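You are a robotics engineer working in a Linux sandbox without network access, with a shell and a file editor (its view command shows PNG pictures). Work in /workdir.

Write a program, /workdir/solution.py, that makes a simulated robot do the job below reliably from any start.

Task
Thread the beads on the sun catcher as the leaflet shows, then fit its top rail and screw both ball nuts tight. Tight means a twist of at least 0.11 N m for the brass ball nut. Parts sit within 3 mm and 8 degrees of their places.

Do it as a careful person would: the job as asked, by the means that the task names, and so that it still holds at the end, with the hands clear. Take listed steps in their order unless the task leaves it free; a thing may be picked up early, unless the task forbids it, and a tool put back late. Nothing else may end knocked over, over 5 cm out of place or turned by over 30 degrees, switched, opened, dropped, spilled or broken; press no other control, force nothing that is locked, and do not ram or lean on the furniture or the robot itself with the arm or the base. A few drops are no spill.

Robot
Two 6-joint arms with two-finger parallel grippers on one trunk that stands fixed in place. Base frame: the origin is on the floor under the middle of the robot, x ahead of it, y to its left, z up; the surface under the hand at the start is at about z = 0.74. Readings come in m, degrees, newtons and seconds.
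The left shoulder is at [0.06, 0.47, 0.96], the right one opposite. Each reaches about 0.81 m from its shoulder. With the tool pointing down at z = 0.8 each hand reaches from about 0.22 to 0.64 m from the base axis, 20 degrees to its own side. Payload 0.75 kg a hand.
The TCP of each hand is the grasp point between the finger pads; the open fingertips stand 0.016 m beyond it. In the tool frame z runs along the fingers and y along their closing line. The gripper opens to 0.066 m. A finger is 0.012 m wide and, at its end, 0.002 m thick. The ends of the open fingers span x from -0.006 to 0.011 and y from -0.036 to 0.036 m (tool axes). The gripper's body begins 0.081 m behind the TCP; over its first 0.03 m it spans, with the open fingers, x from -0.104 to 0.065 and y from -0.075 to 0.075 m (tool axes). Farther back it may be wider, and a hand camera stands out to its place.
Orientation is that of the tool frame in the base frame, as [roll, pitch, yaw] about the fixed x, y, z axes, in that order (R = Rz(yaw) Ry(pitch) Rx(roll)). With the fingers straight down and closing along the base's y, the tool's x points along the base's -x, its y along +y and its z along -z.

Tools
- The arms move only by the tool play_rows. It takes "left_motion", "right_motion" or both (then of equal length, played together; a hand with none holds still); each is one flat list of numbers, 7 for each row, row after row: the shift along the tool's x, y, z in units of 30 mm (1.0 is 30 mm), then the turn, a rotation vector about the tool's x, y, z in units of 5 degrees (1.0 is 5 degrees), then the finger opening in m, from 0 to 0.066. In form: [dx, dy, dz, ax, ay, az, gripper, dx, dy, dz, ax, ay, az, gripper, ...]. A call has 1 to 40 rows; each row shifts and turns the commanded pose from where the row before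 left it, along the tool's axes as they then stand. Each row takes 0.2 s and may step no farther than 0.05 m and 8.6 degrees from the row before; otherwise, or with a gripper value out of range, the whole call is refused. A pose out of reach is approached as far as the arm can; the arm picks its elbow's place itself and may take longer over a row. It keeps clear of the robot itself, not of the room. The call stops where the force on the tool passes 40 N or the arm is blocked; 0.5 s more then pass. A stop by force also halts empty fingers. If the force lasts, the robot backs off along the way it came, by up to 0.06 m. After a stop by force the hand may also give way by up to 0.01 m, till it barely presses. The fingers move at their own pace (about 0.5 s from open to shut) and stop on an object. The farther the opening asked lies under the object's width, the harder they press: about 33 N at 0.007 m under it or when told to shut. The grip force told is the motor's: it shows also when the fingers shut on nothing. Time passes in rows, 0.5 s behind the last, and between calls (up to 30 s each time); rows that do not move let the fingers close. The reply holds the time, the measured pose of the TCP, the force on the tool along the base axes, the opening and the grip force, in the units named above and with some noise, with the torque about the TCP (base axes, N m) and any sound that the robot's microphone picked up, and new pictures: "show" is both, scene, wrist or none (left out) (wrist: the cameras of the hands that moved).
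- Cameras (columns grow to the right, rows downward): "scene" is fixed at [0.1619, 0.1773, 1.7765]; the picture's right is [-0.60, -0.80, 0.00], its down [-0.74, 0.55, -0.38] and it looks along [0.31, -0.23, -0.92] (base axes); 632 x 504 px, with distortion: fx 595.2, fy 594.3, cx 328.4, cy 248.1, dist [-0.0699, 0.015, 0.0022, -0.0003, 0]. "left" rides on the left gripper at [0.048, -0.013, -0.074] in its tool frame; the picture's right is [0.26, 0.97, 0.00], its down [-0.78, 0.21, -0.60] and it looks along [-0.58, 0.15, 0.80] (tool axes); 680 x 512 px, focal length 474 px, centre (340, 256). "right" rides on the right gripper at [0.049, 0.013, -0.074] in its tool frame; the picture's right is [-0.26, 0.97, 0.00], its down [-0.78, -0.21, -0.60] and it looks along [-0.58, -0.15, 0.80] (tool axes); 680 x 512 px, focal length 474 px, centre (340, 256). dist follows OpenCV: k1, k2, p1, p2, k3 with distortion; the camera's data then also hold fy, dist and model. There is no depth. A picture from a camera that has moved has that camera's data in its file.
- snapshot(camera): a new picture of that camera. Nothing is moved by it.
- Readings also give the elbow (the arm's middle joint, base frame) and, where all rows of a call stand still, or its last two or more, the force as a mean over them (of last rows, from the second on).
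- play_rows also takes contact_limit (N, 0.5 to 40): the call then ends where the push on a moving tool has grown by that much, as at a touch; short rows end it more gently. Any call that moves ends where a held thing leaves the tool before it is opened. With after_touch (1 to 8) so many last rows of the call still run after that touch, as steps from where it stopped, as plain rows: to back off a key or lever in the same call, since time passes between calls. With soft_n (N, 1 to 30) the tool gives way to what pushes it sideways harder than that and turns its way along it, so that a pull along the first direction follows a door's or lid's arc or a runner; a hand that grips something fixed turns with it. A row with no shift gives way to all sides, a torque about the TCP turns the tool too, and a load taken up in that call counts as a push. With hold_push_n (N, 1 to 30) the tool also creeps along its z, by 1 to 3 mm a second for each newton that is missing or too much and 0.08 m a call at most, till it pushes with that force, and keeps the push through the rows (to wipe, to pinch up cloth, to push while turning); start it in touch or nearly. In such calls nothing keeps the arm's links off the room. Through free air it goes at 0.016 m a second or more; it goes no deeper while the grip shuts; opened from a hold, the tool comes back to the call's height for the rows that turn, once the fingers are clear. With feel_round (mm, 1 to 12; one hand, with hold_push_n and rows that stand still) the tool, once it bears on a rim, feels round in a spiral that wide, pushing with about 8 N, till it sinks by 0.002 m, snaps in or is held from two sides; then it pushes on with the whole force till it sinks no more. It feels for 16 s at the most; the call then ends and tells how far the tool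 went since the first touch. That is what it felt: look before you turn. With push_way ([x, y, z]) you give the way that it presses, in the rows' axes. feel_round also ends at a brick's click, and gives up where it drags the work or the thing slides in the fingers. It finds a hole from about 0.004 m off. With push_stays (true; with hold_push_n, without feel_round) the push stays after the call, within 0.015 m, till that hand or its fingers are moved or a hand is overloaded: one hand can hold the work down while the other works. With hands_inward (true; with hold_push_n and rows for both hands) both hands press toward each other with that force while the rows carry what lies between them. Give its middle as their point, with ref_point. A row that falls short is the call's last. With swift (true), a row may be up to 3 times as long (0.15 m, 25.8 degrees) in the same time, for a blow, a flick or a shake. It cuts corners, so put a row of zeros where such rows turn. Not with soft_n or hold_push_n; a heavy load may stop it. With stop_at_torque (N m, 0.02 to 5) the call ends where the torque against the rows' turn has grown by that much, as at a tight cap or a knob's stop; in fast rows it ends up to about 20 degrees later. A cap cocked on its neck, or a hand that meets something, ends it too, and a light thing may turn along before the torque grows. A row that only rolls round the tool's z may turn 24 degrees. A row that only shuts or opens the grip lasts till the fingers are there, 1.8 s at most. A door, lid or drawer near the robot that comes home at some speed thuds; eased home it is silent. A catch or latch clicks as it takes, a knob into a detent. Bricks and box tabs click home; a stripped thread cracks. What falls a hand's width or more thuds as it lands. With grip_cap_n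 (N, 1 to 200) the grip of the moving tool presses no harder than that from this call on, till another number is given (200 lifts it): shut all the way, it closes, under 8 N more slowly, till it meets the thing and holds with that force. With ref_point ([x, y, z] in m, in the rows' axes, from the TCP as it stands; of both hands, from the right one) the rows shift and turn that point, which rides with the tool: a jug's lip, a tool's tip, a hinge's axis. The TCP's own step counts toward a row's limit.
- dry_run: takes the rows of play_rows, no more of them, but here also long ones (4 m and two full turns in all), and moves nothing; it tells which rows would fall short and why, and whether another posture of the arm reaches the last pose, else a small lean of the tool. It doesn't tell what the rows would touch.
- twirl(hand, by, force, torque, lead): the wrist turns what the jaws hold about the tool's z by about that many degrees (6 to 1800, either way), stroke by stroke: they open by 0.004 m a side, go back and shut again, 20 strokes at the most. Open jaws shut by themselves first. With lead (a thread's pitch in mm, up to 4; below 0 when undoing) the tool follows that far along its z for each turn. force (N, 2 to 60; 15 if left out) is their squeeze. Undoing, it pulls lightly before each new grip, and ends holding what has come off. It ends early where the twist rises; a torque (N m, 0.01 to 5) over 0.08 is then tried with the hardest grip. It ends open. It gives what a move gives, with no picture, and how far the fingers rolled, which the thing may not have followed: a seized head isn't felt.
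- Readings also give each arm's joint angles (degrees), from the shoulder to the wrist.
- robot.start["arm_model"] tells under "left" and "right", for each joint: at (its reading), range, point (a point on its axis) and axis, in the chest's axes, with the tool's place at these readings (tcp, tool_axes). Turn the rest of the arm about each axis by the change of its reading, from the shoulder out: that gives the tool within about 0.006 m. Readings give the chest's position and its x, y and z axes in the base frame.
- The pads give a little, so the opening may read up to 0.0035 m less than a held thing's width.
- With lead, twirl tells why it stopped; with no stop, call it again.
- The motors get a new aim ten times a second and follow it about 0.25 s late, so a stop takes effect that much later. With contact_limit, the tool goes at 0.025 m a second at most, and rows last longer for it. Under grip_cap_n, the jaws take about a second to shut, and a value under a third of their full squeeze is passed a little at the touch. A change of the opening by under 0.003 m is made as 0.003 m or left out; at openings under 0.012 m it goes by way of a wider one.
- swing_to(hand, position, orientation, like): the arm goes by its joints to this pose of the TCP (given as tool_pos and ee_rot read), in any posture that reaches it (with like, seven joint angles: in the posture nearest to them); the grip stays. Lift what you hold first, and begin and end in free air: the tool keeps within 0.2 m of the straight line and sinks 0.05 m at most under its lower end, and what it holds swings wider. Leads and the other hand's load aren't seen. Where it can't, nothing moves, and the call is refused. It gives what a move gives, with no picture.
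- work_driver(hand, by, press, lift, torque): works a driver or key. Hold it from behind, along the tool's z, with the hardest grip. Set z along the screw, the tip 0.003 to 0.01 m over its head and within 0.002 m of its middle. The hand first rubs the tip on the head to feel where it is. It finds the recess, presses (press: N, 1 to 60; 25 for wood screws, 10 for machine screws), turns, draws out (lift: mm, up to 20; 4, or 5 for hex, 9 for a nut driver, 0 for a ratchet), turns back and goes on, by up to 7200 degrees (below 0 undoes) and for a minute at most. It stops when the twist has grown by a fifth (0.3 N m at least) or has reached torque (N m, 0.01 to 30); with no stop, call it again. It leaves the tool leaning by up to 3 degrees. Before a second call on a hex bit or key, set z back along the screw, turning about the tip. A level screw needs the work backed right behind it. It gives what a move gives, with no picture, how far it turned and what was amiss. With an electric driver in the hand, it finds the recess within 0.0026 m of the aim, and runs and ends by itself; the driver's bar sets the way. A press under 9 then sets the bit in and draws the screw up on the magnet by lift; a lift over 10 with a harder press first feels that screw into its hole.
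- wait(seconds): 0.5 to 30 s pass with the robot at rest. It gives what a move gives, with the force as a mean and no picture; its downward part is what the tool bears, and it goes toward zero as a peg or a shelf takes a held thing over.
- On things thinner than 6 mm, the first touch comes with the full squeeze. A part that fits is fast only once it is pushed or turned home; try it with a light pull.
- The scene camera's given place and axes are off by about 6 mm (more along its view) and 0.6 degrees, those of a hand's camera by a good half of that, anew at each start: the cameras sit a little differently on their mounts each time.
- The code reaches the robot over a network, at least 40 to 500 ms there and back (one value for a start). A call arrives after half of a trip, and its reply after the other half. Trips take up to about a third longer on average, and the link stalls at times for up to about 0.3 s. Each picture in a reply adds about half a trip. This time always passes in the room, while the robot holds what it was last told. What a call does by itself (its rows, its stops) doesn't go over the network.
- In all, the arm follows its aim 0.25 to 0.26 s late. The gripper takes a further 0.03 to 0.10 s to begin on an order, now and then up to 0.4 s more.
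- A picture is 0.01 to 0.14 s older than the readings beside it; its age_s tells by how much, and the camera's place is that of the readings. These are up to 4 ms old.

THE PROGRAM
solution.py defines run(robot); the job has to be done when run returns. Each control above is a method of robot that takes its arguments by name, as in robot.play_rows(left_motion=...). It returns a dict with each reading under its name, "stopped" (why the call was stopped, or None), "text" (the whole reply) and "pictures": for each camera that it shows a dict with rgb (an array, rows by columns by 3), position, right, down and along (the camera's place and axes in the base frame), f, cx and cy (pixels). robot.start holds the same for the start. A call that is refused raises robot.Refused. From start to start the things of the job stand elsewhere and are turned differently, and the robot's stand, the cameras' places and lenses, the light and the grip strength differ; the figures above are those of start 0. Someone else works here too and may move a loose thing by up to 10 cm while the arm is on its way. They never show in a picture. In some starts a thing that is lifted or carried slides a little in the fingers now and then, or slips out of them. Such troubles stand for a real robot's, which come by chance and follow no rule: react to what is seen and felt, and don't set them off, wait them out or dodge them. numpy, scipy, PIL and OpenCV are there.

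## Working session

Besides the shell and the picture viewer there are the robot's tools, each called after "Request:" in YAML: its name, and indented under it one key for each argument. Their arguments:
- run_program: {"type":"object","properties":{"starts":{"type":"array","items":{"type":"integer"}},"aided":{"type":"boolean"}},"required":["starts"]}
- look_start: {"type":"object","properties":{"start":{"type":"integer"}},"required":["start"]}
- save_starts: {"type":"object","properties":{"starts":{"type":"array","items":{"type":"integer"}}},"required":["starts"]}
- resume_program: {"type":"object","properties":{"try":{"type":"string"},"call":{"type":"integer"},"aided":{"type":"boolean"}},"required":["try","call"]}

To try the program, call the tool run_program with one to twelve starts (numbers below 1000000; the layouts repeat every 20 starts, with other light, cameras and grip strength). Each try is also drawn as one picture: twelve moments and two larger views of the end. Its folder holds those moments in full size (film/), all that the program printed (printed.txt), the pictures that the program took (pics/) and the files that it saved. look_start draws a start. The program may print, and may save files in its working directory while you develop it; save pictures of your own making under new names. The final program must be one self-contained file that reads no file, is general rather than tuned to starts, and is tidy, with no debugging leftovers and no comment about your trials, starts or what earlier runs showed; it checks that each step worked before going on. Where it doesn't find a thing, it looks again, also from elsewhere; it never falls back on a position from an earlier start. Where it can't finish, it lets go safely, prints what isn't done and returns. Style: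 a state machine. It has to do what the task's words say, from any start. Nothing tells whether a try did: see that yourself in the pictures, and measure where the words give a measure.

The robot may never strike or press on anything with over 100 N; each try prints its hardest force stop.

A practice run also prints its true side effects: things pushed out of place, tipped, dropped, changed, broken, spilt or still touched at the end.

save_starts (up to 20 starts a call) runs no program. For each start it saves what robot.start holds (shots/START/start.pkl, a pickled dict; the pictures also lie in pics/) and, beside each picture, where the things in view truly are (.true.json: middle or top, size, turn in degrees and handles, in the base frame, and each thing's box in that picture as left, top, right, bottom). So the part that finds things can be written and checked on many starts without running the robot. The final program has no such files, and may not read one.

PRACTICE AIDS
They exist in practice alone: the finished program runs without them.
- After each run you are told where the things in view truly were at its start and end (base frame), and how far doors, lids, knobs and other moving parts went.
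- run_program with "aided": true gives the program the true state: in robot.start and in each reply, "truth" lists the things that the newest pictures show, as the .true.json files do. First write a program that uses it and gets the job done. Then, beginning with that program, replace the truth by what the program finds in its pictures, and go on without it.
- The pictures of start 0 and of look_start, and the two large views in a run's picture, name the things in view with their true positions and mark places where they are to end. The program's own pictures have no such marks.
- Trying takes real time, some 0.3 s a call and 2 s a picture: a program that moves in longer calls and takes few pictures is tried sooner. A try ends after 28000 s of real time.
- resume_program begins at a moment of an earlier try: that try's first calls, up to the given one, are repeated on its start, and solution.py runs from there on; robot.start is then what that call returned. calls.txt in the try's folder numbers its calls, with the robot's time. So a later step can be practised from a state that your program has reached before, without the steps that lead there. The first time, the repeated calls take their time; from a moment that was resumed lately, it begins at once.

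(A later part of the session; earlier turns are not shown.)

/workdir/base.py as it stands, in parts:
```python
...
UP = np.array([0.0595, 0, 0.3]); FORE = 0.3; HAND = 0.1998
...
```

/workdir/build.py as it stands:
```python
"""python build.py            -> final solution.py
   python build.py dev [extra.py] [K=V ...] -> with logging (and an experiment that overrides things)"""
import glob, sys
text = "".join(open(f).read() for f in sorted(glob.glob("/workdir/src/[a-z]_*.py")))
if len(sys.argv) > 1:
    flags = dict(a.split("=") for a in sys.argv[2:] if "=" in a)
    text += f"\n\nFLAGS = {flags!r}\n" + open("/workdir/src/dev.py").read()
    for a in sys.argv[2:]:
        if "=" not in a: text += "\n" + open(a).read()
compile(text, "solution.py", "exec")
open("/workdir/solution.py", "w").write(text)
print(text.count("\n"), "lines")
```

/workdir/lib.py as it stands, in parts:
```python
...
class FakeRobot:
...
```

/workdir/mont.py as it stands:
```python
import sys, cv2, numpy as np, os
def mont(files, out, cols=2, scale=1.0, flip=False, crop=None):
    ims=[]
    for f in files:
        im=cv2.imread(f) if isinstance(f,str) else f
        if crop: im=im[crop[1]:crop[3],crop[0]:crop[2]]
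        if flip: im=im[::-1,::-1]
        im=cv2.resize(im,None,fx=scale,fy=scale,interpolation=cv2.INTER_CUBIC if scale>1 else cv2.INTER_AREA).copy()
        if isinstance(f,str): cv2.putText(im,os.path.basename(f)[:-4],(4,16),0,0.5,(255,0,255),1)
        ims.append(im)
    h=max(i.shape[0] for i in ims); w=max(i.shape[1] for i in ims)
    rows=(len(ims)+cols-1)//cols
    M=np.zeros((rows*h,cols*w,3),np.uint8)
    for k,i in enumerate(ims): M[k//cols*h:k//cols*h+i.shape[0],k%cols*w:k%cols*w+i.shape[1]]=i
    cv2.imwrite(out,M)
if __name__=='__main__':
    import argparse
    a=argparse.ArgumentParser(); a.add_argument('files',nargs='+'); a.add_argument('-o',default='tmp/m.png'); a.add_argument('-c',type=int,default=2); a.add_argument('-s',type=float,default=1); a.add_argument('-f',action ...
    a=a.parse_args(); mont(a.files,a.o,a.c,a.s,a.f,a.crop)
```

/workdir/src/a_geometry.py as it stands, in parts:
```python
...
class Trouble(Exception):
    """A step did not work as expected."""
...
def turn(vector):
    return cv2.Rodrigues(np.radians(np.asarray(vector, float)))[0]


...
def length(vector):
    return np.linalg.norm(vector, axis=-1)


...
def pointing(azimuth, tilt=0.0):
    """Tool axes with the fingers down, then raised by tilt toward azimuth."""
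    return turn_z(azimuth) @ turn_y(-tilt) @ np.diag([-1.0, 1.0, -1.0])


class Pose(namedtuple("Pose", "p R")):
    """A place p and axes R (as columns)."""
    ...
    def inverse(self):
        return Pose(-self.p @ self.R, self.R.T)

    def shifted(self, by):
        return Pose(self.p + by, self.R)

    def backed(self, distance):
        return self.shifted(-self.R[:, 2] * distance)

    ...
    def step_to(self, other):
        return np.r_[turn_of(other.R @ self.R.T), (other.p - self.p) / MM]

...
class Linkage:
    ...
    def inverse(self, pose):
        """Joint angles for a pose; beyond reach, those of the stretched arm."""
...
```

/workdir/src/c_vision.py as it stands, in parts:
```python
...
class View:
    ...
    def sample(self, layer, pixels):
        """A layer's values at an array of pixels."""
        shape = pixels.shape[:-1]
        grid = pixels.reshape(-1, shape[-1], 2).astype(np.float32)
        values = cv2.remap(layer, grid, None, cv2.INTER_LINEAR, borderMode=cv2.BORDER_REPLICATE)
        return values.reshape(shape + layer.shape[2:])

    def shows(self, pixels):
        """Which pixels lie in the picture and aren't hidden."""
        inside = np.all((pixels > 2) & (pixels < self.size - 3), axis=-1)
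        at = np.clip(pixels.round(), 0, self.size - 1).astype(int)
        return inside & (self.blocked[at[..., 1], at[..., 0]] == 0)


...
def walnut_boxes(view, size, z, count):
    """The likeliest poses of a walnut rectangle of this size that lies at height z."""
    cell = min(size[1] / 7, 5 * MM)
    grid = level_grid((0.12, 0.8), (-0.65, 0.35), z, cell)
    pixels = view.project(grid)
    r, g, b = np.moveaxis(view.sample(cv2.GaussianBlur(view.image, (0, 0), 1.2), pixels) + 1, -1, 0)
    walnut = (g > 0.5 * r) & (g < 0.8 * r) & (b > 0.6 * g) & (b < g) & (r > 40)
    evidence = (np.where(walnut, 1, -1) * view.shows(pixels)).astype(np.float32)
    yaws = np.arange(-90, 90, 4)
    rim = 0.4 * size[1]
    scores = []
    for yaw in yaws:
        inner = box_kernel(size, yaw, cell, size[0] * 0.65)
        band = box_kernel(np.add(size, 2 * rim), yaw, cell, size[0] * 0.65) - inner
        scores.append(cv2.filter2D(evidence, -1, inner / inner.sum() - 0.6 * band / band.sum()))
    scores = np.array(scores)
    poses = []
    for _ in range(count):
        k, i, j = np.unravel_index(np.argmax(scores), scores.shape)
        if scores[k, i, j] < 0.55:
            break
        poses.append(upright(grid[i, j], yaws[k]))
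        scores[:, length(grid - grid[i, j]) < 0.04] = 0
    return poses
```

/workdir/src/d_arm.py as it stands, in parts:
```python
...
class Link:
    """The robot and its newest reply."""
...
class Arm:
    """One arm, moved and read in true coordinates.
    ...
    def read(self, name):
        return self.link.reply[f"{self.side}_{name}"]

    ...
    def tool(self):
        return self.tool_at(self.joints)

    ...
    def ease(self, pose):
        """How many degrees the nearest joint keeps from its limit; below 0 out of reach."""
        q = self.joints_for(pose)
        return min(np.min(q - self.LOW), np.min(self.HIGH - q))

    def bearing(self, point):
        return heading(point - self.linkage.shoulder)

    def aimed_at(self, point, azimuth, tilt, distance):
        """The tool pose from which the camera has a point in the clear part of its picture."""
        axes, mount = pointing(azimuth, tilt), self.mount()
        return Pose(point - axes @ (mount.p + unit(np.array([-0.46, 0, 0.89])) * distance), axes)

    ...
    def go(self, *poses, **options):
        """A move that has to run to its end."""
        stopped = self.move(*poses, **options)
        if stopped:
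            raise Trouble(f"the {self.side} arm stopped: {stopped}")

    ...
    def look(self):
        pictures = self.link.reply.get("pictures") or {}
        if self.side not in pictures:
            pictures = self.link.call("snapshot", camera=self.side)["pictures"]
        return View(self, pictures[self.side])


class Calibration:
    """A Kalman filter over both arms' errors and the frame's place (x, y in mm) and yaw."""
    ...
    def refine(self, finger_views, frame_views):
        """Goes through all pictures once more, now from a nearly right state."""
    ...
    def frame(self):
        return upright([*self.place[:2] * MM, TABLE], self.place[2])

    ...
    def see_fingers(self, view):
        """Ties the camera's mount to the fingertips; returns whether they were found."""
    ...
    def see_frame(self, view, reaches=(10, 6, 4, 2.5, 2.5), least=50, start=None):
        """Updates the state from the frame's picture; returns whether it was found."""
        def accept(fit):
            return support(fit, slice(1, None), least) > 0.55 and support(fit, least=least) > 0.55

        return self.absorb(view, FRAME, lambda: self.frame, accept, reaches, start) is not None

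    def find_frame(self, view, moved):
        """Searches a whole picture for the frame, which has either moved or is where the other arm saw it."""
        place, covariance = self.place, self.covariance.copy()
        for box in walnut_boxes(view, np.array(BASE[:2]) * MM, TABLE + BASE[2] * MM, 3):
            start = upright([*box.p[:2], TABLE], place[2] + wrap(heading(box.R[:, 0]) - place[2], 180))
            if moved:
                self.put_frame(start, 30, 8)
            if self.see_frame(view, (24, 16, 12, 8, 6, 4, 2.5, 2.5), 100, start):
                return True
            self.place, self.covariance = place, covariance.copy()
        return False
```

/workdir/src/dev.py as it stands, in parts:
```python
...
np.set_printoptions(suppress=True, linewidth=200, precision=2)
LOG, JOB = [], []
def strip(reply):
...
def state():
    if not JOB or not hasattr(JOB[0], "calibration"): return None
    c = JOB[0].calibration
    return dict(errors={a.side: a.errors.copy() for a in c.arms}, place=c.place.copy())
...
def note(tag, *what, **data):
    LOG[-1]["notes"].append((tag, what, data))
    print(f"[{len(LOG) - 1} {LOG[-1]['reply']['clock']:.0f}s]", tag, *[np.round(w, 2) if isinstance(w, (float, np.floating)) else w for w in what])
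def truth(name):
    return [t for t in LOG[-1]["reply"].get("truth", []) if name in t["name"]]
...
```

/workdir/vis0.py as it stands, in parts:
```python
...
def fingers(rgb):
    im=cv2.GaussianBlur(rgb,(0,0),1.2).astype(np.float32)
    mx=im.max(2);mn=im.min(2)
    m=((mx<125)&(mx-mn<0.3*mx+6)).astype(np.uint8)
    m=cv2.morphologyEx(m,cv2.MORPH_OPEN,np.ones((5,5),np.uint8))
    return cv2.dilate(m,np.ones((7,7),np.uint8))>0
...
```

View /workdir/tmp/m.png

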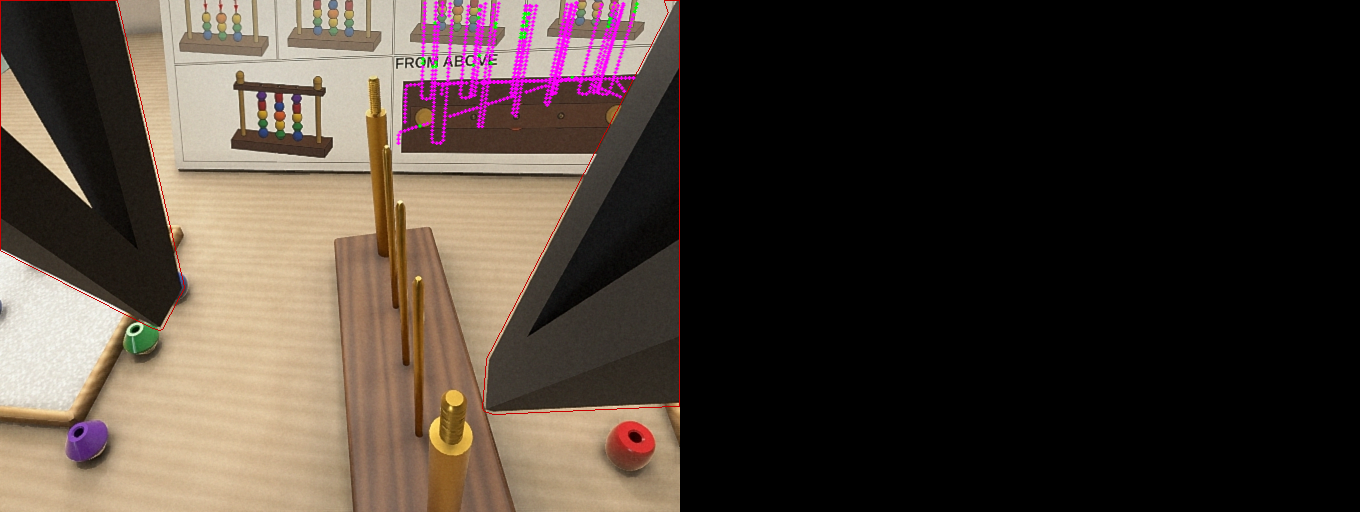

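```bash
cd /workdir; python - <<'E'
s=open('/workdir/src/c_vision.py').read()
a=s.index('    r, g, b = np.moveaxis(view.sample(cv2.GaussianBlur'); b=s.index('    evidence = (np.where(walnut')
s=s[:a]+'''    r, g, b = np.moveaxis(view.sample(cv2.GaussianBlur(view.image, (0, 0), 1.2), pixels) / view.table_colour(), -1, 0)
    walnut = (g < 0.7) & (r > 1.07 * g) & (r < 1.7 * g) & (b > 0.7 * g) & (r > 0.2)
'''+s[b:]
s=s.replace('''    def shows(self, pixels):''','''    def table_colour(self):
        """The colour that the table's wood has in this picture."""
        colours = self.image[::6, ::6][self.blocked[::6, ::6] == 0]
        r, g, b = colours.T
        wood = colours[(g > 0.78 * r) & (g < r) & (b > 0.65 * g) & (b < 0.92 * g) & (g > 100)]
        return np.median(wood, axis=0) if len(wood) > 100 else np.array([205.0, 180.0, 145.0])

    def shows(self, pixels):''')
s=s.replace("scores[:, length(grid - grid[i, j]) < 0.04] = 0","scores[:, length(grid - grid[i, j]) < 0.06] = 0")
open('/workdir/src/c_vision.py','w').write(s)
s=open('/workdir/src/d_arm.py').read()
s=s.replace("TABLE + BASE[2] * MM, 3)","TABLE + BASE[2] * MM, 5)")
open('/workdir/src/d_arm.py','w').write(s)
E
cat > t2.py <<'E'
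from lib import *
for run in['004_start13','004_start8','004_start19']:
    L=pickle.load(open(f'runs/{run}/log.pkl','rb'))
    for side in (0,1):
        out=''
        for r in [r for r in L if r['tag']=='frame' and r['hand']==('left','right')[side]]:
            link=Link(FakeRobot(L[0]));arms=[Arm(link,'left'),Arm(link,'right')];cal=Calibration(arms)
            cal.see_fingers(arms[side].look());link.reply=r
            ok=cal.find_frame(arms[side].look(),True)
            c=[t for t in L[0]['truth'] if 'frame' in t['name']][0]['centre']
            out+='.' if not ok else 'o' if length(cal.frame.p[:2]-c[:2])<.03 else 'X'
        print(run,side,out)
E
time python t2.py
cat > src/g_job.py <<'E'


# --------------------------------------------------------------------- job

SAFE = 0.935  # A tool at this height clears the frame, also with a part in its fingers.


class Job:
    """The state machine. Each state is a method that returns the next state."""

    def __init__(self, robot):
        self.link = Link(robot)
        self.left, self.right = self.arms = [Arm(self.link, side) for side in ("left", "right")]
        self.calibration = Calibration(self.arms)

    def travel(self, arm, *poses, **options):
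        """Goes over the frame's top to the first pose, then on through the others."""
        def raised(pose):
            return pose.shifted(UP * max(SAFE - pose.p[2], 0))

        here, goal = arm.tool, poses[0]
        detour = [raised(pose) for pose in (here, goal) if pose.p[2] < SAFE - 5 * MM]
        arm.go(*detour, *poses, **options)

    def park(self, arm):
        place = arm.linkage.shoulder * [1, 0.88, 1] + [0.27, 0, 0.05]
        if length(arm.tool.p - place) > 0.03:
            self.travel(arm, Pose(place, pointing(arm.bearing(place))), rest=0)

    def look_at(self, arm, point, twist=0, tilt=0, distance=0.3):
        """A picture of a point, from the nearest pose to the wished one that the arm can take."""
        wishes = [(abs(dt) / 10 + abs(dd) / 0.04 + abs(twist) * (1 - share) / 15, twist * share, tilt + dt, distance + dd)
                  for share in (1, 0.6, 0.3, 0) for dt in range(-30, 41, 5) for dd in np.arange(0, 0.25, 0.02)]
        for _, turned, tilted, away in sorted(wishes):
            pose = arm.aimed_at(point, arm.bearing(point) + turned, tilted, away)
            if pose.p[2] > SAFE - 5 * MM and tilted < 40 and arm.ease(pose) > 3:
                self.travel(arm, pose, rest=2, show="wrist")
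                return arm.look()
        raise Trouble(f"the {arm.side} camera can't be aimed at {point.round(2)}")

    def calibrate(self):
        finger_views, frame_views = [arm.look() for arm in self.arms], []
        for view in finger_views:
            if not self.calibration.see_fingers(view):
                raise Trouble(f"the {view.arm.side} camera doesn't show the fingers")
        self.park(self.right)
        for arm in self.arms:
            frame_views.append(self.search_frame(arm, moved=not frame_views))
            for twist, tilt, distance in ((35, 5, 0.27), (40, 30, 0.25), (0, 35, 0.36), (-40, 30, 0.25),
                                          (-35, 5, 0.27), (0, -10, 0.36), (0, 15, 0.22)):
                view = self.look_at(arm, self.calibration.frame.p + UP * 0.07, twist, tilt, distance)
                if self.calibration.see_frame(view, (16, 10, 6, 4, 2.5, 2.5)):
                    frame_views.append(view)
            self.park(arm)
        self.calibration.refine(finger_views, frame_views)
        return frame_views

    def search_frame(self, arm, moved):
        for aside, twist in (((0, 0), 0), ((-0.06, 0), 25), ((0.06, 0), -25), ((0, 0.1), 0), ((0, -0.1), 0)):
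            view = self.look_at(arm, self.calibration.frame.p + [*aside, 0.04], twist, 5, 0.38)
            if self.calibration.find_frame(view, moved):
                return view
        raise Trouble("the frame isn't to be seen")


def run(robot):
    Job(robot).work()
E
cat > e1.py <<'E'
def work(self):
    V=self.calibrate(); note('calibrated',len(V),self.calibration.place,self.left.errors,self.right.errors)
    T={}
    for arm,sg,ys in((self.left,1,(0.30,0.12)),(self.right,-1,(-0.44,-0.25))):
        for x,y in ((0.38,ys[0]),(0.55,ys[0]),(0.55,ys[1]),(0.38,ys[1])):
            self.look_at(arm,np.array([x,y,TABLE]),0,-5,0.34);note('survey')
            for t in truth(''): T[t['name'],tuple(np.round(t['centre'][:2],2))]=t
        seen=set()
        for t in list(T.values()):
            c=np.array(t['centre'])
            if 'frame' in t['name'] or (c[1]>-.06)!=(sg>0) or t['name'] in seen: continue
            if sg>0 and not('blue' in t['name'] or t['tilt']>5): continue
            if 'nut' not in t['name']: seen.add(t['name'])
            for tw,tl in((0,0),(-45,30),(45,30)):
                for tl in range(tl,36,5):
                    R=pointing(arm.bearing(c)+tw,tl);pose=Pose(c,R).backed(0.06 if 'rail' not in t['name'] else 0.11)
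                    if arm.ease(pose)>2 and arm.ease(pose.shifted(UP*(SAFE-pose.p[2])))>0:
                        self.travel(arm,pose,rest=2,show='wrist');note('close',t['name'],c,arm.tool.step_to(pose),t=t);break
        self.park(arm)
    print(arm.lag)
Job.work=work
E
python build.py dev e1.py
```

```text
004_start13 0 ooooooooooooooooooooXo
004_start13 1 oooooooooooooooooooooo
004_start8 0 oooooooooooooooooooooo
004_start8 1 ooooo...oo.oo.ooooo.o.
004_start19 0 oooooooooooooooooooooo
004_start19 1 ooooooo.oooooooooooooo
823 lines
real	0m17.629s
user	0m17.388s
sys	0m0.540s
```

Request:
run_program:
  starts: [0,4,11,16]
  aided: true

```text
start 0: the program ran to its end; ended at 221 s after 53 calls; force stops 0; side effects: none; picture: runs/006_start0/film.png
truly, at the start (base frame, m): sun catcher frame middle [0.582, -0.07, 0.812], turned -94.0 degrees; big blue round bead middle [0.572, 0.186, 0.755], turned 157.0 degrees; big green bicone bead middle [0.449, 0.019, 0.75], turned -25.0 degrees; big yellow round bead middle [0.455, -0.215, 0.75], turned 106.0 degrees; big red barrel bead middle [0.544, -0.284, 0.755], turned 140.0 degrees; big purple bicone bead middle [0.421, 0.113, 0.75], turned -84.0 degrees; big green bicone bead middle [0.416, -0.409, 0.755], turned -36.0 degrees; big yellow round bead middle [0.416, 0.268, 0.75], turned -57.0 degrees; big orange round bead middle [0.522, -0.349, 0.755], turned -44.0 degrees; big blue round bead middle [0.52, 0.137, 0.755], turned 141.0 degrees; big red barrel bead middle [0.544, -0.206, 0.75], turned -89.0 degrees; big blue round bead middle [0.47, 0.156, 0.755], turned 36.0 degrees; big green bicone bead middle [0.456, 0.328, 0.75], turned 50.0 degrees; big yellow round bead middle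 [0.54, 0.073, 0.75], turned 1.0 degrees; big red barrel bead middle [0.488, 0.28, 0.755], turned -90.0 degrees; big purple bicone bead middle [0.473, -0.442, 0.755], turned -26.0 degrees
truly, at the end (base frame, m): sun catcher frame middle [0.582, -0.07, 0.812], turned -94.0 degrees; big blue round bead middle [0.572, 0.186, 0.755], turned 157.0 degrees; big green bicone bead middle [0.449, 0.019, 0.75], turned -25.0 degrees; big yellow round bead middle [0.457, -0.12, 0.75], turned 106.0 degrees; big red barrel bead middle [0.544, -0.284, 0.755], turned 140.0 degrees; big purple bicone bead middle [0.421, 0.113, 0.75], turned -84.0 degrees; big green bicone bead middle [0.416, -0.409, 0.755], turned -36.0 degrees; big yellow round bead middle [0.416, 0.268, 0.75], turned -57.0 degrees; big orange round bead middle [0.522, -0.349, 0.755], turned -44.0 degrees; big blue round bead middle [0.52, 0.137, 0.755], turned 141.0 degrees; big red barrel bead middle [0.544, -0.206, 0.75], turned -89.0 degrees; big blue round bead middle [0.47, 0.156, 0.755], turned 36.0 degrees; big green bicone bead middle [0.456, 0.328, 0.75], turned 50.0 degrees; big yellow round bead middle [0.54, 0.073, 0.75], turned 1.0 degrees; big red barrel bead middle [0.488, 0.28, 0.755], turned -90.0 degrees; big purple bicone bead middle [0.473, -0.442, 0.755], turned -26.0 degrees
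4 -5.07 -0.21 -2.23 -0.39 -0.12 -0.06 -2.01  0.11 -0.86]
[20 51s] survey
[21 53s] survey
[22 56s] survey
[23 58s] survey
[24 62s] close big blue round bead [0.57 0.19 0.76] [ 0.1   0.24 -0.32 -0.86  0.54 -3.33]
[25 67s] close big blue round bead [0.57 0.19 0.76] [ 0.13 -0.04 -0.2   1.5   0.13 -0.85]
[26 74s] close big blue round bead [0.57 0.19 0.76] [ 0.12 -0.07  0.3   0.17  0.69 -1.99]
[28 80s] survey
[29 82s] survey
[30 84s] survey
[31 87s] survey
[32 90s] close big yellow round bead [ 0.46 -0.21  0.75] [-0.24  0.09  0.53 -1.34 -0.04 -2.2 ]
[33 96s] close big yellow round bead [ 0.46 -0.21  0.75] [ 0.22  0.08 -0.15 -0.44  1.82  2.06]
[34 104s] close big yellow round bead [ 0.46 -0.21  0.75] [-0.26 -0.07  0.42  0.08 -0.04 -3.79]
[35 109s] close big red barrel bead [ 0.54 -0.28  0.76] [-0.1  -0.21  0.09 -1.12  2.09 -1.6 ]
[36 115s] close big red barrel bead [ 0.54 -0.28  0.76] [-0.21 -0.25 -0.49 -0.31 -0.64  1.65]
[37 122s] close big red barrel bead [ 0.54 -0.28  0.76] [-0.35 -0.06  0.12 -0.04 -1.31  1.59]
[38 128s] close big green bicone bead [ 0.42 -0.41  0.76] [-0.37 -0.12  0.52  1.07  0.17 -1.95]
[39 134s] close big green bicone bead [ 0.42 -0.41  0.76] [-0.66 -0.03  0.12 -0.42 -1.48 -0.96]
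[40 142s] close big green bicone bead [ 0.42 -0.41  0.76] [-0.48 -0.22  0.03 -1.07 -2.22  1.39]
[41 148s] close big orange round bead [ 0.52 -0.35  0.76] [ 0.18  0.09  0.44  0.5   1.76 -0.86]
[42 153s] close big orange round bead [ 0.52 -0.35  0.76] [ 0.08 -0.    0.47 -0.25  1.55  0.8 ]
[43 161s] close big orange round bead [ 0.52 -0.35  0.76] [-0.08  0.14 -0.19  0.59 -0.56 -0.  ]
[44 166s] close big purple bicone bead [ 0.47 -0.44  0.76] [-0.16  0.02  0.35 -1.26  1.37 -2.9 ]
[45 172s] close big purple bicone bead [ 0.47 -0.44  0.76] [-0.72  0.09 -0.05 -0.74 -0.14  2.94]
[46 180s] close big purple bicone bead [ 0.47 -0.44  0.76] [-0.37 -0.35  0.5   2.17 -0.02  0.56]
[47 186s] close top rail [ 0.59 -0.35  0.75] [ 0.04 -0.05  0.29  0.93  2.06  1.33]
[48 191s] close top rail [ 0.59 -0.35  0.75] [ 0.01  0.31  0.42 -3.11  2.48 -3.67]
[49 198s] close top rail [ 0.59 -0.35  0.75] [-0.22 -0.24 -0.26  0.38  0.45  2.4 ]
[50 203s] close brass ball nut [ 0.5  -0.29  0.75] [ 0.09  0.63  0.28 -1.96  1.36 -2.54]
[51 209s] close brass ball nut [ 0.5  -0.29  0.75] [-0.25  0.16 -0.03 -1.85 -0.55 -1.14]
[52 216s] close brass ball nut [ 0.5  -0.29  0.75] [ 0.17 -0.25 -0.06  1.94 -0.34  1.55]
[[-0.14 -0.55 -0.17  0.52 -0.36 -0.25]
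 [ 0.11  0.19  0.35  0.42  0.15 -0.15]]
cpu 2 calls 54

start 4: the program ran to its end; ended at 193 s after 51 calls; force stops 0; side effects: none; picture: runs/006_start4/film.png
truly, at the start (base frame, m): sun catcher frame middle [0.44, 0.012, 0.812], turned -31.0 degrees; big blue round bead middle [0.524, 0.214, 0.755], turned 36.0 degrees; big green bicone bead middle [0.408, 0.21, 0.755], turned 85.0 degrees; big yellow round bead middle [0.436, -0.32, 0.755], turned 57.0 degrees; big red barrel bead middle [0.45, -0.12, 0.75], turned -161.0 degrees; big purple bicone bead middle [0.479, 0.159, 0.755], turned -33.0 degrees; big green bicone bead middle [0.441, -0.438, 0.75], turned 103.0 degrees; big yellow round bead middle [0.477, 0.32, 0.755], turned 175.0 degrees; big orange round bead middle [0.433, -0.236, 0.755], turned -41.0 degrees; big blue round bead middle [0.456, 0.216, 0.755], turned -77.0 degrees; big red barrel bead middle [0.393, -0.3, 0.755], turned 116.0 degrees; big blue round bead middle [0.502, 0.26, 0.755], turned -176.0 degrees; big green bicone bead middle [0.422, 0.277, 0.755], turned 155.0 degrees; big yellow round bead middle [0.36, 0.151, 0.75], turned -163.0 degrees; big red barrel bead middle [0.378, 0.381, 0.75], turned 21.0 degrees; big purple bicone bead middle [0.333, -0.316, 0.75], turned 155.0 degrees
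truly, at the end (base frame, m): sun catcher frame middle [0.44, 0.012, 0.812], turned -31.0 degrees; big blue round bead middle [0.524, 0.214, 0.755], turned 36.0 degrees; big green bicone bead middle [0.408, 0.21, 0.755], turned 85.0 degrees; big yellow round bead middle [0.436, -0.32, 0.755], turned 57.0 degrees; big red barrel bead middle [0.45, -0.12, 0.75], turned -161.0 degrees; big purple bicone bead middle [0.479, 0.159, 0.755], turned -33.0 degrees; big green bicone bead middle [0.441, -0.438, 0.75], turned 103.0 degrees; big yellow round bead middle [0.477, 0.32, 0.755], turned 175.0 degrees; big orange round bead middle [0.433, -0.236, 0.755], turned -41.0 degrees; big blue round bead middle [0.456, 0.216, 0.755], turned -77.0 degrees; big red barrel bead middle [0.393, -0.3, 0.755], turned 116.0 degrees; big blue round bead middle [0.502, 0.26, 0.755], turned -176.0 degrees; big green bicone bead middle [0.422, 0.277, 0.755], turned 155.0 degrees; big yellow round bead middle [0.36, 0.151, 0.75], turned -163.0 degrees; big red barrel bead middle [0.378, 0.381, 0.75], turned 21.0 degrees; big purple bicone bead middle [0.333, -0.316, 0.75], turned 155.0 degrees
[20 44s] calibrated 16 [442.07  11.27 -31.04] [ 0.11  0.23 -0.64 -0.32 -0.26 -0.93 -1.69 -0.75 -2.19  0.08 -0.04 -0.29 -1.63  0.01  1.7 ] [-0.77 -0.07  0.15  1.33  0.47  0.55  1.69  0.76 -1.17 -0.25  0.33  0.55 -4.09  3.96 -1.04]
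[21 46s] survey
[22 48s] survey
[23 50s] survey
[24 52s] survey
[25 56s] close big blue round bead [0.52 0.21 0.76] [ 0.63  0.09 -0.22  0.2   0.57 -0.56]
[26 61s] close big blue round bead [0.52 0.21 0.76] [ 0.39 -0.38 -0.14 -0.57  1.12 -0.14]
[27 68s] close big blue round bead [0.52 0.21 0.76] [ 0.18  0.21  0.02 -1.56  0.43 -3.21]
[28 73s] close big yellow round bead [0.36 0.15 0.75] [-0.12  0.09  0.17 -1.28  1.91  0.4 ]
[29 79s] close big yellow round bead [0.36 0.15 0.75] [ 0.19  0.01 -0.07 -0.05 -0.13 -0.22]
[30 86s] close big yellow round bead [0.36 0.15 0.75] [ 0.11  0.51  0.29 -1.49 -0.34 -3.46]
[32 92s] survey
[33 94s] survey
[34 96s] survey
[35 98s] survey
[36 101s] close big yellow round bead [ 0.44 -0.32  0.76] [-0.35  0.03  0.44 -0.19 -1.7  -1.98]
[37 106s] close big yellow round bead [ 0.44 -0.32  0.76] [-0.1   0.29 -0.3  -0.66 -2.68 -1.78]
[38 114s] close big yellow round bead [ 0.44 -0.32  0.76] [-0.39 -0.17  0.31  0.15 -2.52  0.95]
[39 119s] close big red barrel bead [ 0.45 -0.12  0.75] [ 0.39  0.3  -0.01 -0.27 -1.51 -0.74]
[40 125s] close big red barrel bead [ 0.45 -0.12  0.75] [-0.08  0.53 -0.56  1.35  0.34 -1.54]
[41 132s] close big red barrel bead [ 0.45 -0.12  0.75] [ 0.19 -0.24 -0.61  0.31 -1.07 -2.03]
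[42 138s] close big green bicone bead [ 0.44 -0.44  0.75] [-0.44 -0.18  0.26  1.98 -0.72  3.69]
[43 143s] close big green bicone bead [ 0.44 -0.44  0.75] [-0.51  0.19 -0.61  0.67 -6.48 -0.37]
[44 151s] close big green bicone bead [ 0.44 -0.44  0.75] [-0.86  0.06 -0.23  1.44 -2.44  1.39]
[45 156s] close big orange round bead [ 0.43 -0.24  0.76] [-0.18  0.68 -0.47 -0.3  -2.78 -2.53]
[46 162s] close big orange round bead [ 0.43 -0.24  0.76] [-0.2   0.27 -0.69 -0.52 -5.   -3.58]
[47 169s] close big orange round bead [ 0.43 -0.24  0.76] [-0.09 -0.44 -0.34  4.31 -0.92  1.36]
[48 175s] close big purple bicone bead [ 0.33 -0.32  0.75] [-0.05  0.16 -0.22 -1.46 -2.8  -1.45]
[49 180s] close big purple bicone bead [ 0.33 -0.32  0.75] [-0.28  0.39 -1.09 -0.53 -4.49 -2.09]
[50 189s] close big purple bicone bead [ 0.33 -0.32  0.75] [-0.15 -0.23 -0.25  3.85 -1.58  2.43]
[[-0.51 -0.55 -0.06  1.28 -0.35 -0.71]
 [ 0.1   0.48  1.02  0.71  0.1  -0.87]]
cpu 2 calls 52

start 11: the program ran to its end; ended at 180 s after 48 calls; force stops 0; side effects: none; picture: runs/006_start11/film.png
truly, at the start (base frame, m): sun catcher frame middle [0.491, -0.043, 0.812], turned 2.0 degrees; big blue round bead middle [0.555, 0.195, 0.755], turned -92.0 degrees; big green bicone bead middle [0.5, 0.07, 0.75], turned 75.0 degrees; big yellow round bead middle [0.538, -0.334, 0.755], turned 80.0 degrees; big red barrel bead middle [0.48, -0.299, 0.755], turned -178.0 degrees; big purple bicone bead middle [0.544, 0.126, 0.755], turned 164.0 degrees; big green bicone bead middle [0.379, -0.293, 0.75], turned -112.0 degrees; big yellow round bead middle [0.628, 0.078, 0.75], turned -110.0 degrees; big orange round bead middle [0.531, -0.277, 0.755], turned 34.0 degrees; big blue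 round bead middle [0.513, 0.217, 0.755], turned -94.0 degrees; big red barrel bead middle [0.542, -0.208, 0.75], turned 178.0 degrees; big blue round bead middle [0.567, 0.074, 0.75], turned 164.0 degrees; big green bicone bead middle [0.352, 0.299, 0.75], turned -83.0 degrees; big yellow round bead middle [0.448, 0.045, 0.75], turned -95.0 degrees; big red barrel bead middle [0.454, 0.331, 0.75], turned -176.0 degrees; big purple bicone bead middle [0.454, -0.444, 0.755], turned 49.0 degrees
truly, at the end (base frame, m): sun catcher frame middle [0.491, -0.043, 0.812], turned 2.0 degrees; big blue round bead middle [0.555, 0.195, 0.755], turned -92.0 degrees; big green bicone bead middle [0.5, 0.07, 0.75], turned 75.0 degrees; big yellow round bead middle [0.538, -0.334, 0.755], turned 80.0 degrees; big red barrel bead middle [0.48, -0.299, 0.755], turned -178.0 degrees; big purple bicone bead middle [0.544, 0.126, 0.755], turned 164.0 degrees; big green bicone bead middle [0.379, -0.293, 0.75], turned -112.0 degrees; big yellow round bead middle [0.628, 0.078, 0.75], turned -110.0 degrees; big orange round bead middle [0.531, -0.277, 0.755], turned 34.0 degrees; big blue round bead middle [0.553, 0.265, 0.755], turned -88.0 degrees; big red barrel bead middle [0.542, -0.208, 0.75], turned 178.0 degrees; big blue round bead middle [0.567, 0.074, 0.75], turned 164.0 degrees; big green bicone bead middle [0.352, 0.299, 0.75], turned -83.0 degrees; big yellow round bead middle [0.448, 0.045, 0.75], turned -95.0 degrees; big red barrel bead middle [0.454, 0.331, 0.75], turned -176.0 degrees; big purple bicone bead middle [0.454, -0.444, 0.755], turned 49.0 degrees
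[19 44s] calibrated 16 [485.   -40.43   2.07] [-0.8  -0.01 -0.22  1.92  2.45 -0.92 -1.11  2.5  -0.46  0.33 -0.62 -0.04  5.05 -0.82 -6.56] [-1.29 -0.23  0.2   4.53  1.28 -0.93  1.11 -2.5  -1.34  0.04 -0.04 -0.29 -0.09 -0.8   0.78]
[20 46s] survey
[21 48s] survey
[22 50s] survey
[23 52s] survey
[24 56s] close big blue round bead [0.56 0.2  0.76] [ 0.04 -0.19 -0.07 -1.13  0.91 -0.09]
[25 60s] close big blue round bead [0.56 0.2  0.76] [0.41 0.04 0.03 0.99 1.79 0.48]
[26 68s] close big blue round bead [0.56 0.2  0.76] [ 0.34  0.6   0.26 -0.43  1.43 -2.99]
[27 73s] close big yellow round bead [0.63 0.08 0.75] [-0.59 -0.12  0.01  1.01  0.84  2.36]
[29 79s] survey
[30 81s] survey
[31 83s] survey
[32 85s] survey
[33 89s] close big yellow round bead [ 0.54 -0.33  0.76] [-0.46 -0.42  0.75  0.06  0.18  1.23]
[34 94s] close big yellow round bead [ 0.54 -0.33  0.76] [-0.43  0.41  0.09 -1.69 -2.13 -1.99]
[35 102s] close big yellow round bead [ 0.54 -0.33  0.76] [-0.62 -0.31  0.16 -0.07 -1.37  0.15]
[36 107s] close big red barrel bead [ 0.48 -0.3   0.76] [ 0.17  0.03 -0.17 -1.11  0.04 -1.81]
[37 112s] close big red barrel bead [ 0.48 -0.3   0.76] [-0.12  0.06 -0.33 -0.01 -1.39 -1.88]
[38 120s] close big red barrel bead [ 0.48 -0.3   0.76] [-0.03  0.03  0.22  1.81  0.44 -0.53]
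[39 126s] close big green bicone bead [ 0.38 -0.29  0.75] [ 0.22  0.52 -0.02 -1.41 -0.6  -1.43]
[40 131s] close big green bicone bead [ 0.38 -0.29  0.75] [ 0.26  0.29 -0.12 -0.63 -0.44 -1.11]
[41 139s] close big green bicone bead [ 0.38 -0.29  0.75] [ 0.05 -0.02 -0.14  1.04 -0.18  0.93]
[42 145s] close big orange round bead [ 0.53 -0.28  0.76] [ 0.26 -0.2   0.22 -1.31  0.27  2.09]
[43 150s] close big orange round bead [ 0.53 -0.28  0.76] [ 0.17 -0.35 -0.14  0.67 -0.33  0.62]
[44 158s] close big orange round bead [ 0.53 -0.28  0.76] [0.38 0.11 0.07 1.04 1.   0.59]
[45 163s] close big purple bicone bead [ 0.45 -0.44  0.76] [ 0.05 -0.16  0.59  0.71  0.87  0.13]
[46 168s] close big purple bicone bead [ 0.45 -0.44  0.76] [-0.51  0.39 -0.19 -0.11 -1.95  0.05]
[47 176s] close big purple bicone bead [ 0.45 -0.44  0.76] [-0.44 -0.54  0.37  1.87 -1.32  1.88]
[[-0.36 -0.21 -0.41  0.56 -0.23 -0.53]
 [ 0.21  0.33  0.78  0.65  0.25  0.07]]
cpu 1 calls 49

start 16: the program ran to its end; ended at 221 s after 50 calls; force stops 0; side effects: none; picture: runs/006_start16/film.png
truly, at the start (base frame, m): sun catcher frame middle [0.484, -0.152, 0.812], turned -15.0 degrees; big blue round bead middle [0.5, 0.01, 0.75], turned -53.0 degrees; big green bicone bead middle [0.421, 0.101, 0.75], turned -114.0 degrees; big yellow round bead middle [0.47, -0.26, 0.75], turned 16.0 degrees; big red barrel bead middle [0.529, -0.338, 0.755], turned -4.0 degrees; big purple bicone bead middle [0.565, 0.16, 0.755], turned 65.0 degrees; big green bicone bead middle [0.41, -0.391, 0.755], turned 51.0 degrees; big yellow round bead middle [0.624, 0.277, 0.75], turned -177.0 degrees; big orange round bead middle [0.565, -0.259, 0.75], turned -156.0 degrees; big blue round bead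 middle [0.57, 0.091, 0.755], turned 133.0 degrees; big red barrel bead middle [0.478, -0.393, 0.755], turned 24.0 degrees; big blue round bead middle [0.426, 0.003, 0.75], turned 26.0 degrees; big green bicone bead middle [0.412, 0.257, 0.75], turned -28.0 degrees; big yellow round bead middle [0.475, 0.107, 0.755], turned 9.0 degrees; big red barrel bead middle [0.577, 0.225, 0.755], turned 77.0 degrees; big purple bicone bead middle [0.442, -0.521, 0.755], turned 20.0 degrees
truly, at the end (base frame, m): sun catcher frame middle [0.484, -0.152, 0.812], turned -15.0 degrees; big blue round bead middle [0.5, 0.01, 0.75], turned -53.0 degrees; big green bicone bead middle [0.421, 0.101, 0.75], turned -114.0 degrees; big yellow round bead middle [0.47, -0.26, 0.75], turned 16.0 degrees; big red barrel bead middle [0.529, -0.338, 0.755], turned -4.0 degrees; big purple bicone bead middle [0.565, 0.16, 0.755], turned 65.0 degrees; big green bicone bead middle [0.41, -0.391, 0.755], turned 51.0 degrees; big yellow round bead middle [0.624, 0.277, 0.75], turned -177.0 degrees; big orange round bead middle [0.565, -0.259, 0.75], turned -156.0 degrees; big blue round bead middle [0.57, 0.091, 0.755], turned 133.0 degrees; big red barrel bead middle [0.478, -0.393, 0.755], turned 24.0 degrees; big blue round bead middle [0.426, 0.003, 0.75], turned 26.0 degrees; big green bicone bead middle [0.412, 0.257, 0.75], turned -28.0 degrees; big yellow round bead middle [0.475, 0.107, 0.755], turned 9.0 degrees; big red barrel bead middle [0.577, 0.225, 0.755], turned 77.0 degrees; big purple bicone bead middle [0.442, -0.521, 0.755], turned 20.0 degrees
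[19 56s] calibrated 16 [ 485.8  -149.62  -14.5 ] [-0.84 -0.06 -0.07  1.29  1.39  0.73  1.79  0.85 -0.2   0.36  0.3   0.11  4.42  0.15 -2.85] [ 0.03  0.02 -0.22  1.08 -1.46  2.24 -1.79 -0.85 -1.41  0.41 -0.22 -0.15 -3.8   0.82  4.44]
[20 58s] survey
[21 61s] survey
[22 63s] survey
[23 66s] survey
[24 70s] close big blue round bead [0.5  0.01 0.75] [ 0.04  0.04 -0.49 -2.64  0.71 -1.66]
[25 76s] close big blue round bead [0.5  0.01 0.75] [-0.2   0.02  0.09  1.19  0.8  -0.43]
[26 83s] close big blue round bead [0.5  0.01 0.75] [-0.01  0.55  0.02 -1.02  0.47 -3.23]
[28 90s] survey
[29 93s] survey
[30 96s] survey
[31 98s] survey
[32 102s] close big yellow round bead [ 0.47 -0.26  0.75] [-0.25 -0.04  0.11  0.73 -1.85 -1.89]
[33 108s] close big yellow round bead [ 0.47 -0.26  0.75] [-0.   -0.    0.02 -0.32 -1.36 -2.28]
[34 116s] close big yellow round bead [ 0.47 -0.26  0.75] [-0.07 -0.3   0.21  0.34 -0.98 -0.35]
[35 122s] close big red barrel bead [ 0.53 -0.34  0.76] [0.42 0.02 0.32 0.77 0.03 2.04]
[36 128s] close big red barrel bead [ 0.53 -0.34  0.76] [-0.04  0.02 -0.34  0.88 -1.   -1.1 ]
[37 136s] close big red barrel bead [ 0.53 -0.34  0.76] [-0.37  0.02  0.07  1.22 -1.63 -0.39]
[38 142s] close big green bicone bead [ 0.41 -0.39  0.76] [ 0.01  0.3   0.26 -1.08 -1.2  -0.29]
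[39 148s] close big green bicone bead [ 0.41 -0.39  0.76] [-0.1   0.43 -0.1  -1.82 -2.57 -0.65]
[40 157s] close big green bicone bead [ 0.41 -0.39  0.76] [-0.49 -0.38  0.28  1.04 -1.56 -0.16]
[41 163s] close big orange round bead [ 0.56 -0.26  0.75] [ 0.17  0.18  0.41 -0.   -0.03  1.45]
[42 168s] close big orange round bead [ 0.56 -0.26  0.75] [ 0.13  0.14 -0.08 -1.38 -0.51 -1.65]
[43 176s] close big orange round bead [ 0.56 -0.26  0.75] [ 0.19  0.09 -0.48  1.14 -0.95  1.01]
[44 182s] close big purple bicone bead [ 0.44 -0.52  0.76] [-0.14  0.1   0.41  1.07 -0.82  1.2 ]
[45 188s] close big purple bicone bead [ 0.44 -0.52  0.76] [-0.5   0.19 -0.04 -1.42 -2.17 -0.52]
[46 197s] close big purple bicone bead [ 0.44 -0.52  0.76] [-0.92 -0.3  -0.04  2.55 -3.31  1.13]
[47 203s] close top rail [ 0.59 -0.41  0.75] [ 0.32 -0.06  0.38  0.36  0.81  0.15]
[48 208s] close top rail [ 0.59 -0.41  0.75] [ 0.1   0.27 -0.08 -2.03 -1.37 -2.44]
[49 216s] close top rail [ 0.59 -0.41  0.75] [ 0.12 -0.41  0.08  1.93  0.27  1.59]
[[-0.41 -0.36 -0.27  0.46 -0.05 -0.75]
 [ 0.01  0.33  0.49  0.72  0.48  0.22]]
cpu 1 calls 51
```

```bash
cd /workdir; python - <<'E'
s=open('src/dev.py').read()
s=s.replace('''for w in what])
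def truth''','''for w in what], file=NOTES, flush=True)
def truth''').replace("LOG, JOB = [], []","LOG, JOB, NOTES = [], [], open('notes.txt', 'w')")
open('src/dev.py','w').write(s)
E
cat >> lib.py <<'E'
class Run:
    def __init__(self, name):
        self.dir = sorted(glob.glob(f'/workdir/runs/{name}'))[-1]
        self.log = pickle.load(open(self.dir + '/log.pkl', 'rb'))
        self.link = Link(FakeRobot(self.log[0]['reply']))
        self.arms = [Arm(self.link, 'left'), Arm(self.link, 'right')]
        self.cal = Calibration(self.arms)
    def at(self, i, state=None):
        self.link.reply = r = self.log[i]['reply']
        st = self.log[i if state is None else state].get('state')
        if st:
            for a in self.arms: a.errors = st['errors'][a.side]
            self.cal.place = st['place']
        return r
    def view(self, i, state=None, side=None):
        r = dict(self.at(i, state)); side = side or [k for k in r['pictures'] if k != 'scene'][0]
        r['pictures'] = {side: dict(r['pictures'][side], rgb=cv2.imread(f'{self.dir}/pics/{i:03d}_{side}.png')[..., ::-1])}
        self.link.reply = r
        return self.arms[side == 'right'].look()
    def noted(self, tag):
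        return [(i, n[1], n[2]) for i, e in enumerate(self.log) for n in e['notes'] if n[0] == tag]
def unplain(x): return Pose(x[1], x[2])
E
cat > t2.py <<'E'
from lib import *
for name in ['006_start0','006_start4']:
  R=Run(name)
  for arm in R.arms[1:]:
    R.at(0);cmd=arm.reading
    for i,e in enumerate(R.log):
        m=e['args'].get(arm.side+'_motion')
        if not m: continue
        Q=[arm.linkage.inverse(cmd)]
        for row in np.reshape(m,(-1,7)):
            cmd=Pose(cmd.out(row[:3]*.03),cmd.R@turn(row[3:6]*5));Q.append(arm.linkage.inverse(cmd))
        R.at(i);Q=np.array(Q);d=np.diff(Q,axis=0);tr=np.zeros(6)
        for c in d: tr=np.where(abs(c)<1e-6,tr,np.where(c*tr>0,tr,0)+c)
        if len(m)<280 and i>22: print(i,len(m)//7,' '.join('%5.0f'%v for v in Q[-1]),'|',' '.join('%5.1f'%v for v in tr),'|',' '.join('%5.2f'%v for v in arm.joints-Q[-1]))
E
python t2.py
```

```text
28 5     1   -18   126     3    78    -9 |  -9.4  -3.4  10.2  -0.7  -1.6  -2.4 |  0.13  0.07 -0.55  0.38  0.06 -0.12
29 7    -0    13    89     3    84    -8 |  -0.6  31.7 -36.9  -0.1   6.4   1.8 |  0.04 -0.30  0.31  0.47  0.00 -0.84
30 7    21    23    75     3    89    -8 |  21.0   9.4 -14.1  -0.2   4.8  -1.1 | -0.14 -0.59  1.24  0.14 -0.79  0.30
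31 7    30    -6   113     4    79    -8 |   9.3 -28.3  38.5   0.5 -10.2   1.2 | -0.06  0.16 -0.32 -0.51  0.13  0.15
32 13    31    35    88     4    59    -6 |   0.7  40.5  10.3   0.5 -19.5   2.0 | -0.27 -0.42 -0.68 -0.31  0.41  0.06
33 23    44    27   112   -44    36    90 |  13.4  15.6  33.5 -48.3 -42.1  96.5 | -0.28 -0.14 -0.32 -0.46  0.06  0.18
34 34    17    27   111    51    37  -103 | -27.2  15.5  14.4  95.6 -22.6 -193.1 |  0.06 -0.81 -0.30 -0.50  0.43  0.76
35 23    19    43    72     4    67    -6 |   2.7  31.5  11.6 -47.7 -18.5  96.6 | -0.44 -0.49 -0.78  0.07  0.85 -0.32
36 23    31    33    99   -38    40    81 |  12.0  13.3  39.3 -41.3 -46.0  87.4 | -0.26 -0.34 -0.61  0.31  0.11 -0.79
37 33     7    33    99    45    40   -94 | -24.3  13.2  14.2  83.0 -21.2 -175.1 |  0.15 -0.15 -0.59  0.19  0.22  0.07
38 23     8    18   117     3    47    -6 |   1.4  13.2  26.2 -41.9 -22.0  88.2 | -0.33 -0.67 -0.46  0.64  0.59 -0.47
39 25    27    14   135   -56    32   109 |  18.5  20.1  27.8 -59.1 -36.6 114.9 | -0.24 -0.75 -0.63  0.98  0.05 -1.06
40 37   -11    14   135    63    32  -121 | -37.3  20.2  16.5 118.1 -24.8 -230.3 |  0.32 -0.08 -0.88  0.38  0.48  0.15
41 25    13    36    86     3    60    -6 |  23.7  41.3  10.5 -59.5 -18.8 115.7 | -0.23 -0.62 -0.43  0.27  0.28 -0.29
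42 23    26    28   109   -43    37    88 |  13.2  14.8  33.6 -45.9 -41.9  94.3 | -0.24 -0.32 -0.65  0.38  0.50 -0.33
43 34    -0    28   109    49    37  -101 | -26.7  14.7  14.7  91.9 -22.4 -189.0 |  0.13 -0.46 -0.43  0.47  0.35 -0.31
44 23     2    26   104     3    52    -6 |   3.0  12.8   9.7 -46.1 -20.2  94.8 | -0.40 -0.61 -0.91  0.64  0.91 -0.58
45 24    18    20   124   -50    34    99 |  15.7  17.4  30.3 -53.1 -39.0 105.2 | -0.48 -0.20 -0.62  0.28 -0.41 -0.27
46 35   -14    20   124    56    34  -111 | -31.6  17.3  15.4 106.3 -23.2 -210.8 | -0.04 -0.45 -0.28  0.61  0.34  0.12
47 23    11    46    57     3    79    -6 |  24.7  43.8  11.1 -53.1 -13.1 105.4 | -0.30 -0.63  0.21  0.34 -0.11 -0.28
48 21    25    31    94   -33    47    76 |  13.9   8.6  47.1 -36.5 -44.7  82.4 | -0.47 -0.62 -0.69  0.39  0.49 -0.56
49 31    -3    31    94    40    47   -89 | -28.1   8.6  13.5  73.0 -17.1 -165.2 | -0.06 -0.18 -0.54  0.76  0.57 -0.50
50 22    20    35    88     3    59    -6 |  23.5  11.9  10.2 -36.4 -19.1  82.8 | -0.23 -0.73 -0.38 -0.00  0.14 -0.11
51 23    34    27   111   -44    37    89 |  13.4  15.3  33.0 -46.8 -41.1  95.6 | -0.27 -0.58 -0.68  0.51  0.13 -0.71
52 34     7    27   111    50    37  -102 | -27.2  15.2  14.7  93.3 -22.1 -191.1 |  0.25 -0.53 -0.30  0.43  0.09 -0.07
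53 16    10   -15   115     3    81    -6 |   3.9 -41.9  11.9 -46.5  44.2  95.8 | -0.16  0.07  0.09  0.41 -0.49  0.09
32 5     2   -20   126    -2    77    -5 | -10.3  -2.9   9.7  -1.0  -1.5  -4.0 | -0.01  0.46 -0.23  1.07 -0.09 -0.33
33 7     2    13    90    -2    82    -3 |   0.0  32.2 -36.1  -0.5   5.4   2.1 | -0.27 -0.34  0.75  0.88  0.02 -0.62
34 7    23    22    76    -2    86    -3 |  21.1   9.0 -13.6  -0.2   4.3  -0.7 | -0.26 -0.39  0.81  0.73  0.05 -0.00
35 7    32    -7   114    -2    77    -3 |   9.4 -28.4  37.4   0.1  -9.2   0.9 | -0.36  0.35  0.05  0.31 -0.32 -0.32
36 11    22    24   107    -2    49    -0 | -10.1  30.9   9.4   0.6 -28.0   2.8 |  0.16 -0.52 -0.23  0.73  0.07 -0.18
37 24    39    19   126   -57    32   108 |  16.8  18.3  29.0 -55.6 -37.1 108.4 |  0.02 -0.55 -0.38  0.66  0.08 -0.39
38 36     6    19   126    54    32  -109 | -33.3  18.4  15.8 110.8 -23.4 -217.1 |  0.38 -0.23 -0.26  1.19 -0.05 -0.24
39 24    43    44    71    -2    65    -0 |  37.1  43.4  11.8 -55.5 -18.5 108.8 |  0.00 -0.16 -0.80  0.15  0.36  0.11
40 23    55    34    98   -44    38    88 |  12.1  14.0  39.4 -42.1 -45.5  88.3 | -0.09 -0.76  0.29 -0.43 -0.35  0.36
41 33    31    34    98    40    38   -89 | -24.5  14.2  13.9  84.2 -21.1 -177.0 |  0.19 -0.51 -0.73 -0.08  0.83  0.38
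42 25     5    22   113    -2    46    -1 | -25.2  13.9   9.8 -41.7 -22.0  88.1 | -0.01 -0.21  0.03  0.93 -0.30 -0.31
43 24    23    17   131   -61    31   114 |  18.0  20.3  28.0 -59.3 -36.9 114.2 |  0.57 -0.51 -0.17  0.51 -0.30  0.22
44 36   -12    17   131    57    31  -115 | -35.7  20.4  16.0 118.1 -24.2 -228.4 | -0.03 -0.09  0.10  1.92  0.38 -1.59
45 25    33    29    97    -2    53    -1 |  45.5  32.4   9.4 -59.1 -19.2 114.2 |  0.09 -0.63  0.03  0.13 -0.26  0.17
46 24    48    23   118   -53    33   101 |  14.8  16.7  30.2 -51.0 -38.0 101.9 |  0.12 -0.69 -0.52  0.76  0.09 -0.64
47 35    18    23   119    49    33  -102 | -30.1  16.8  15.3 101.8 -22.5 -203.5 |  0.30 -0.62  0.25  1.05  0.17 -0.66
48 24    31    12   128    -2    39    -0 |  12.5  16.6  17.1 -50.9 -25.2 101.9 |  0.05 -0.54 -0.51  0.52  0.39 -0.12
49 25    53    10   145   -68    30   127 |  22.7  25.0  27.3 -66.0 -34.6 127.3 |  0.19 -0.85 -0.43  0.04  0.10 -0.35
50 38     7    10   145    64    30  -127 | -45.8  25.2  18.4 131.7 -27.1 -254.5 |  0.42 -0.39  0.22  2.17  0.03 -1.80
51 18    13   -15   115    -2    79    -0 |   5.7   0.5 -30.2 -65.5  49.3 127.1 | -0.74 -0.44  1.45  1.15 -0.72 -1.14
```

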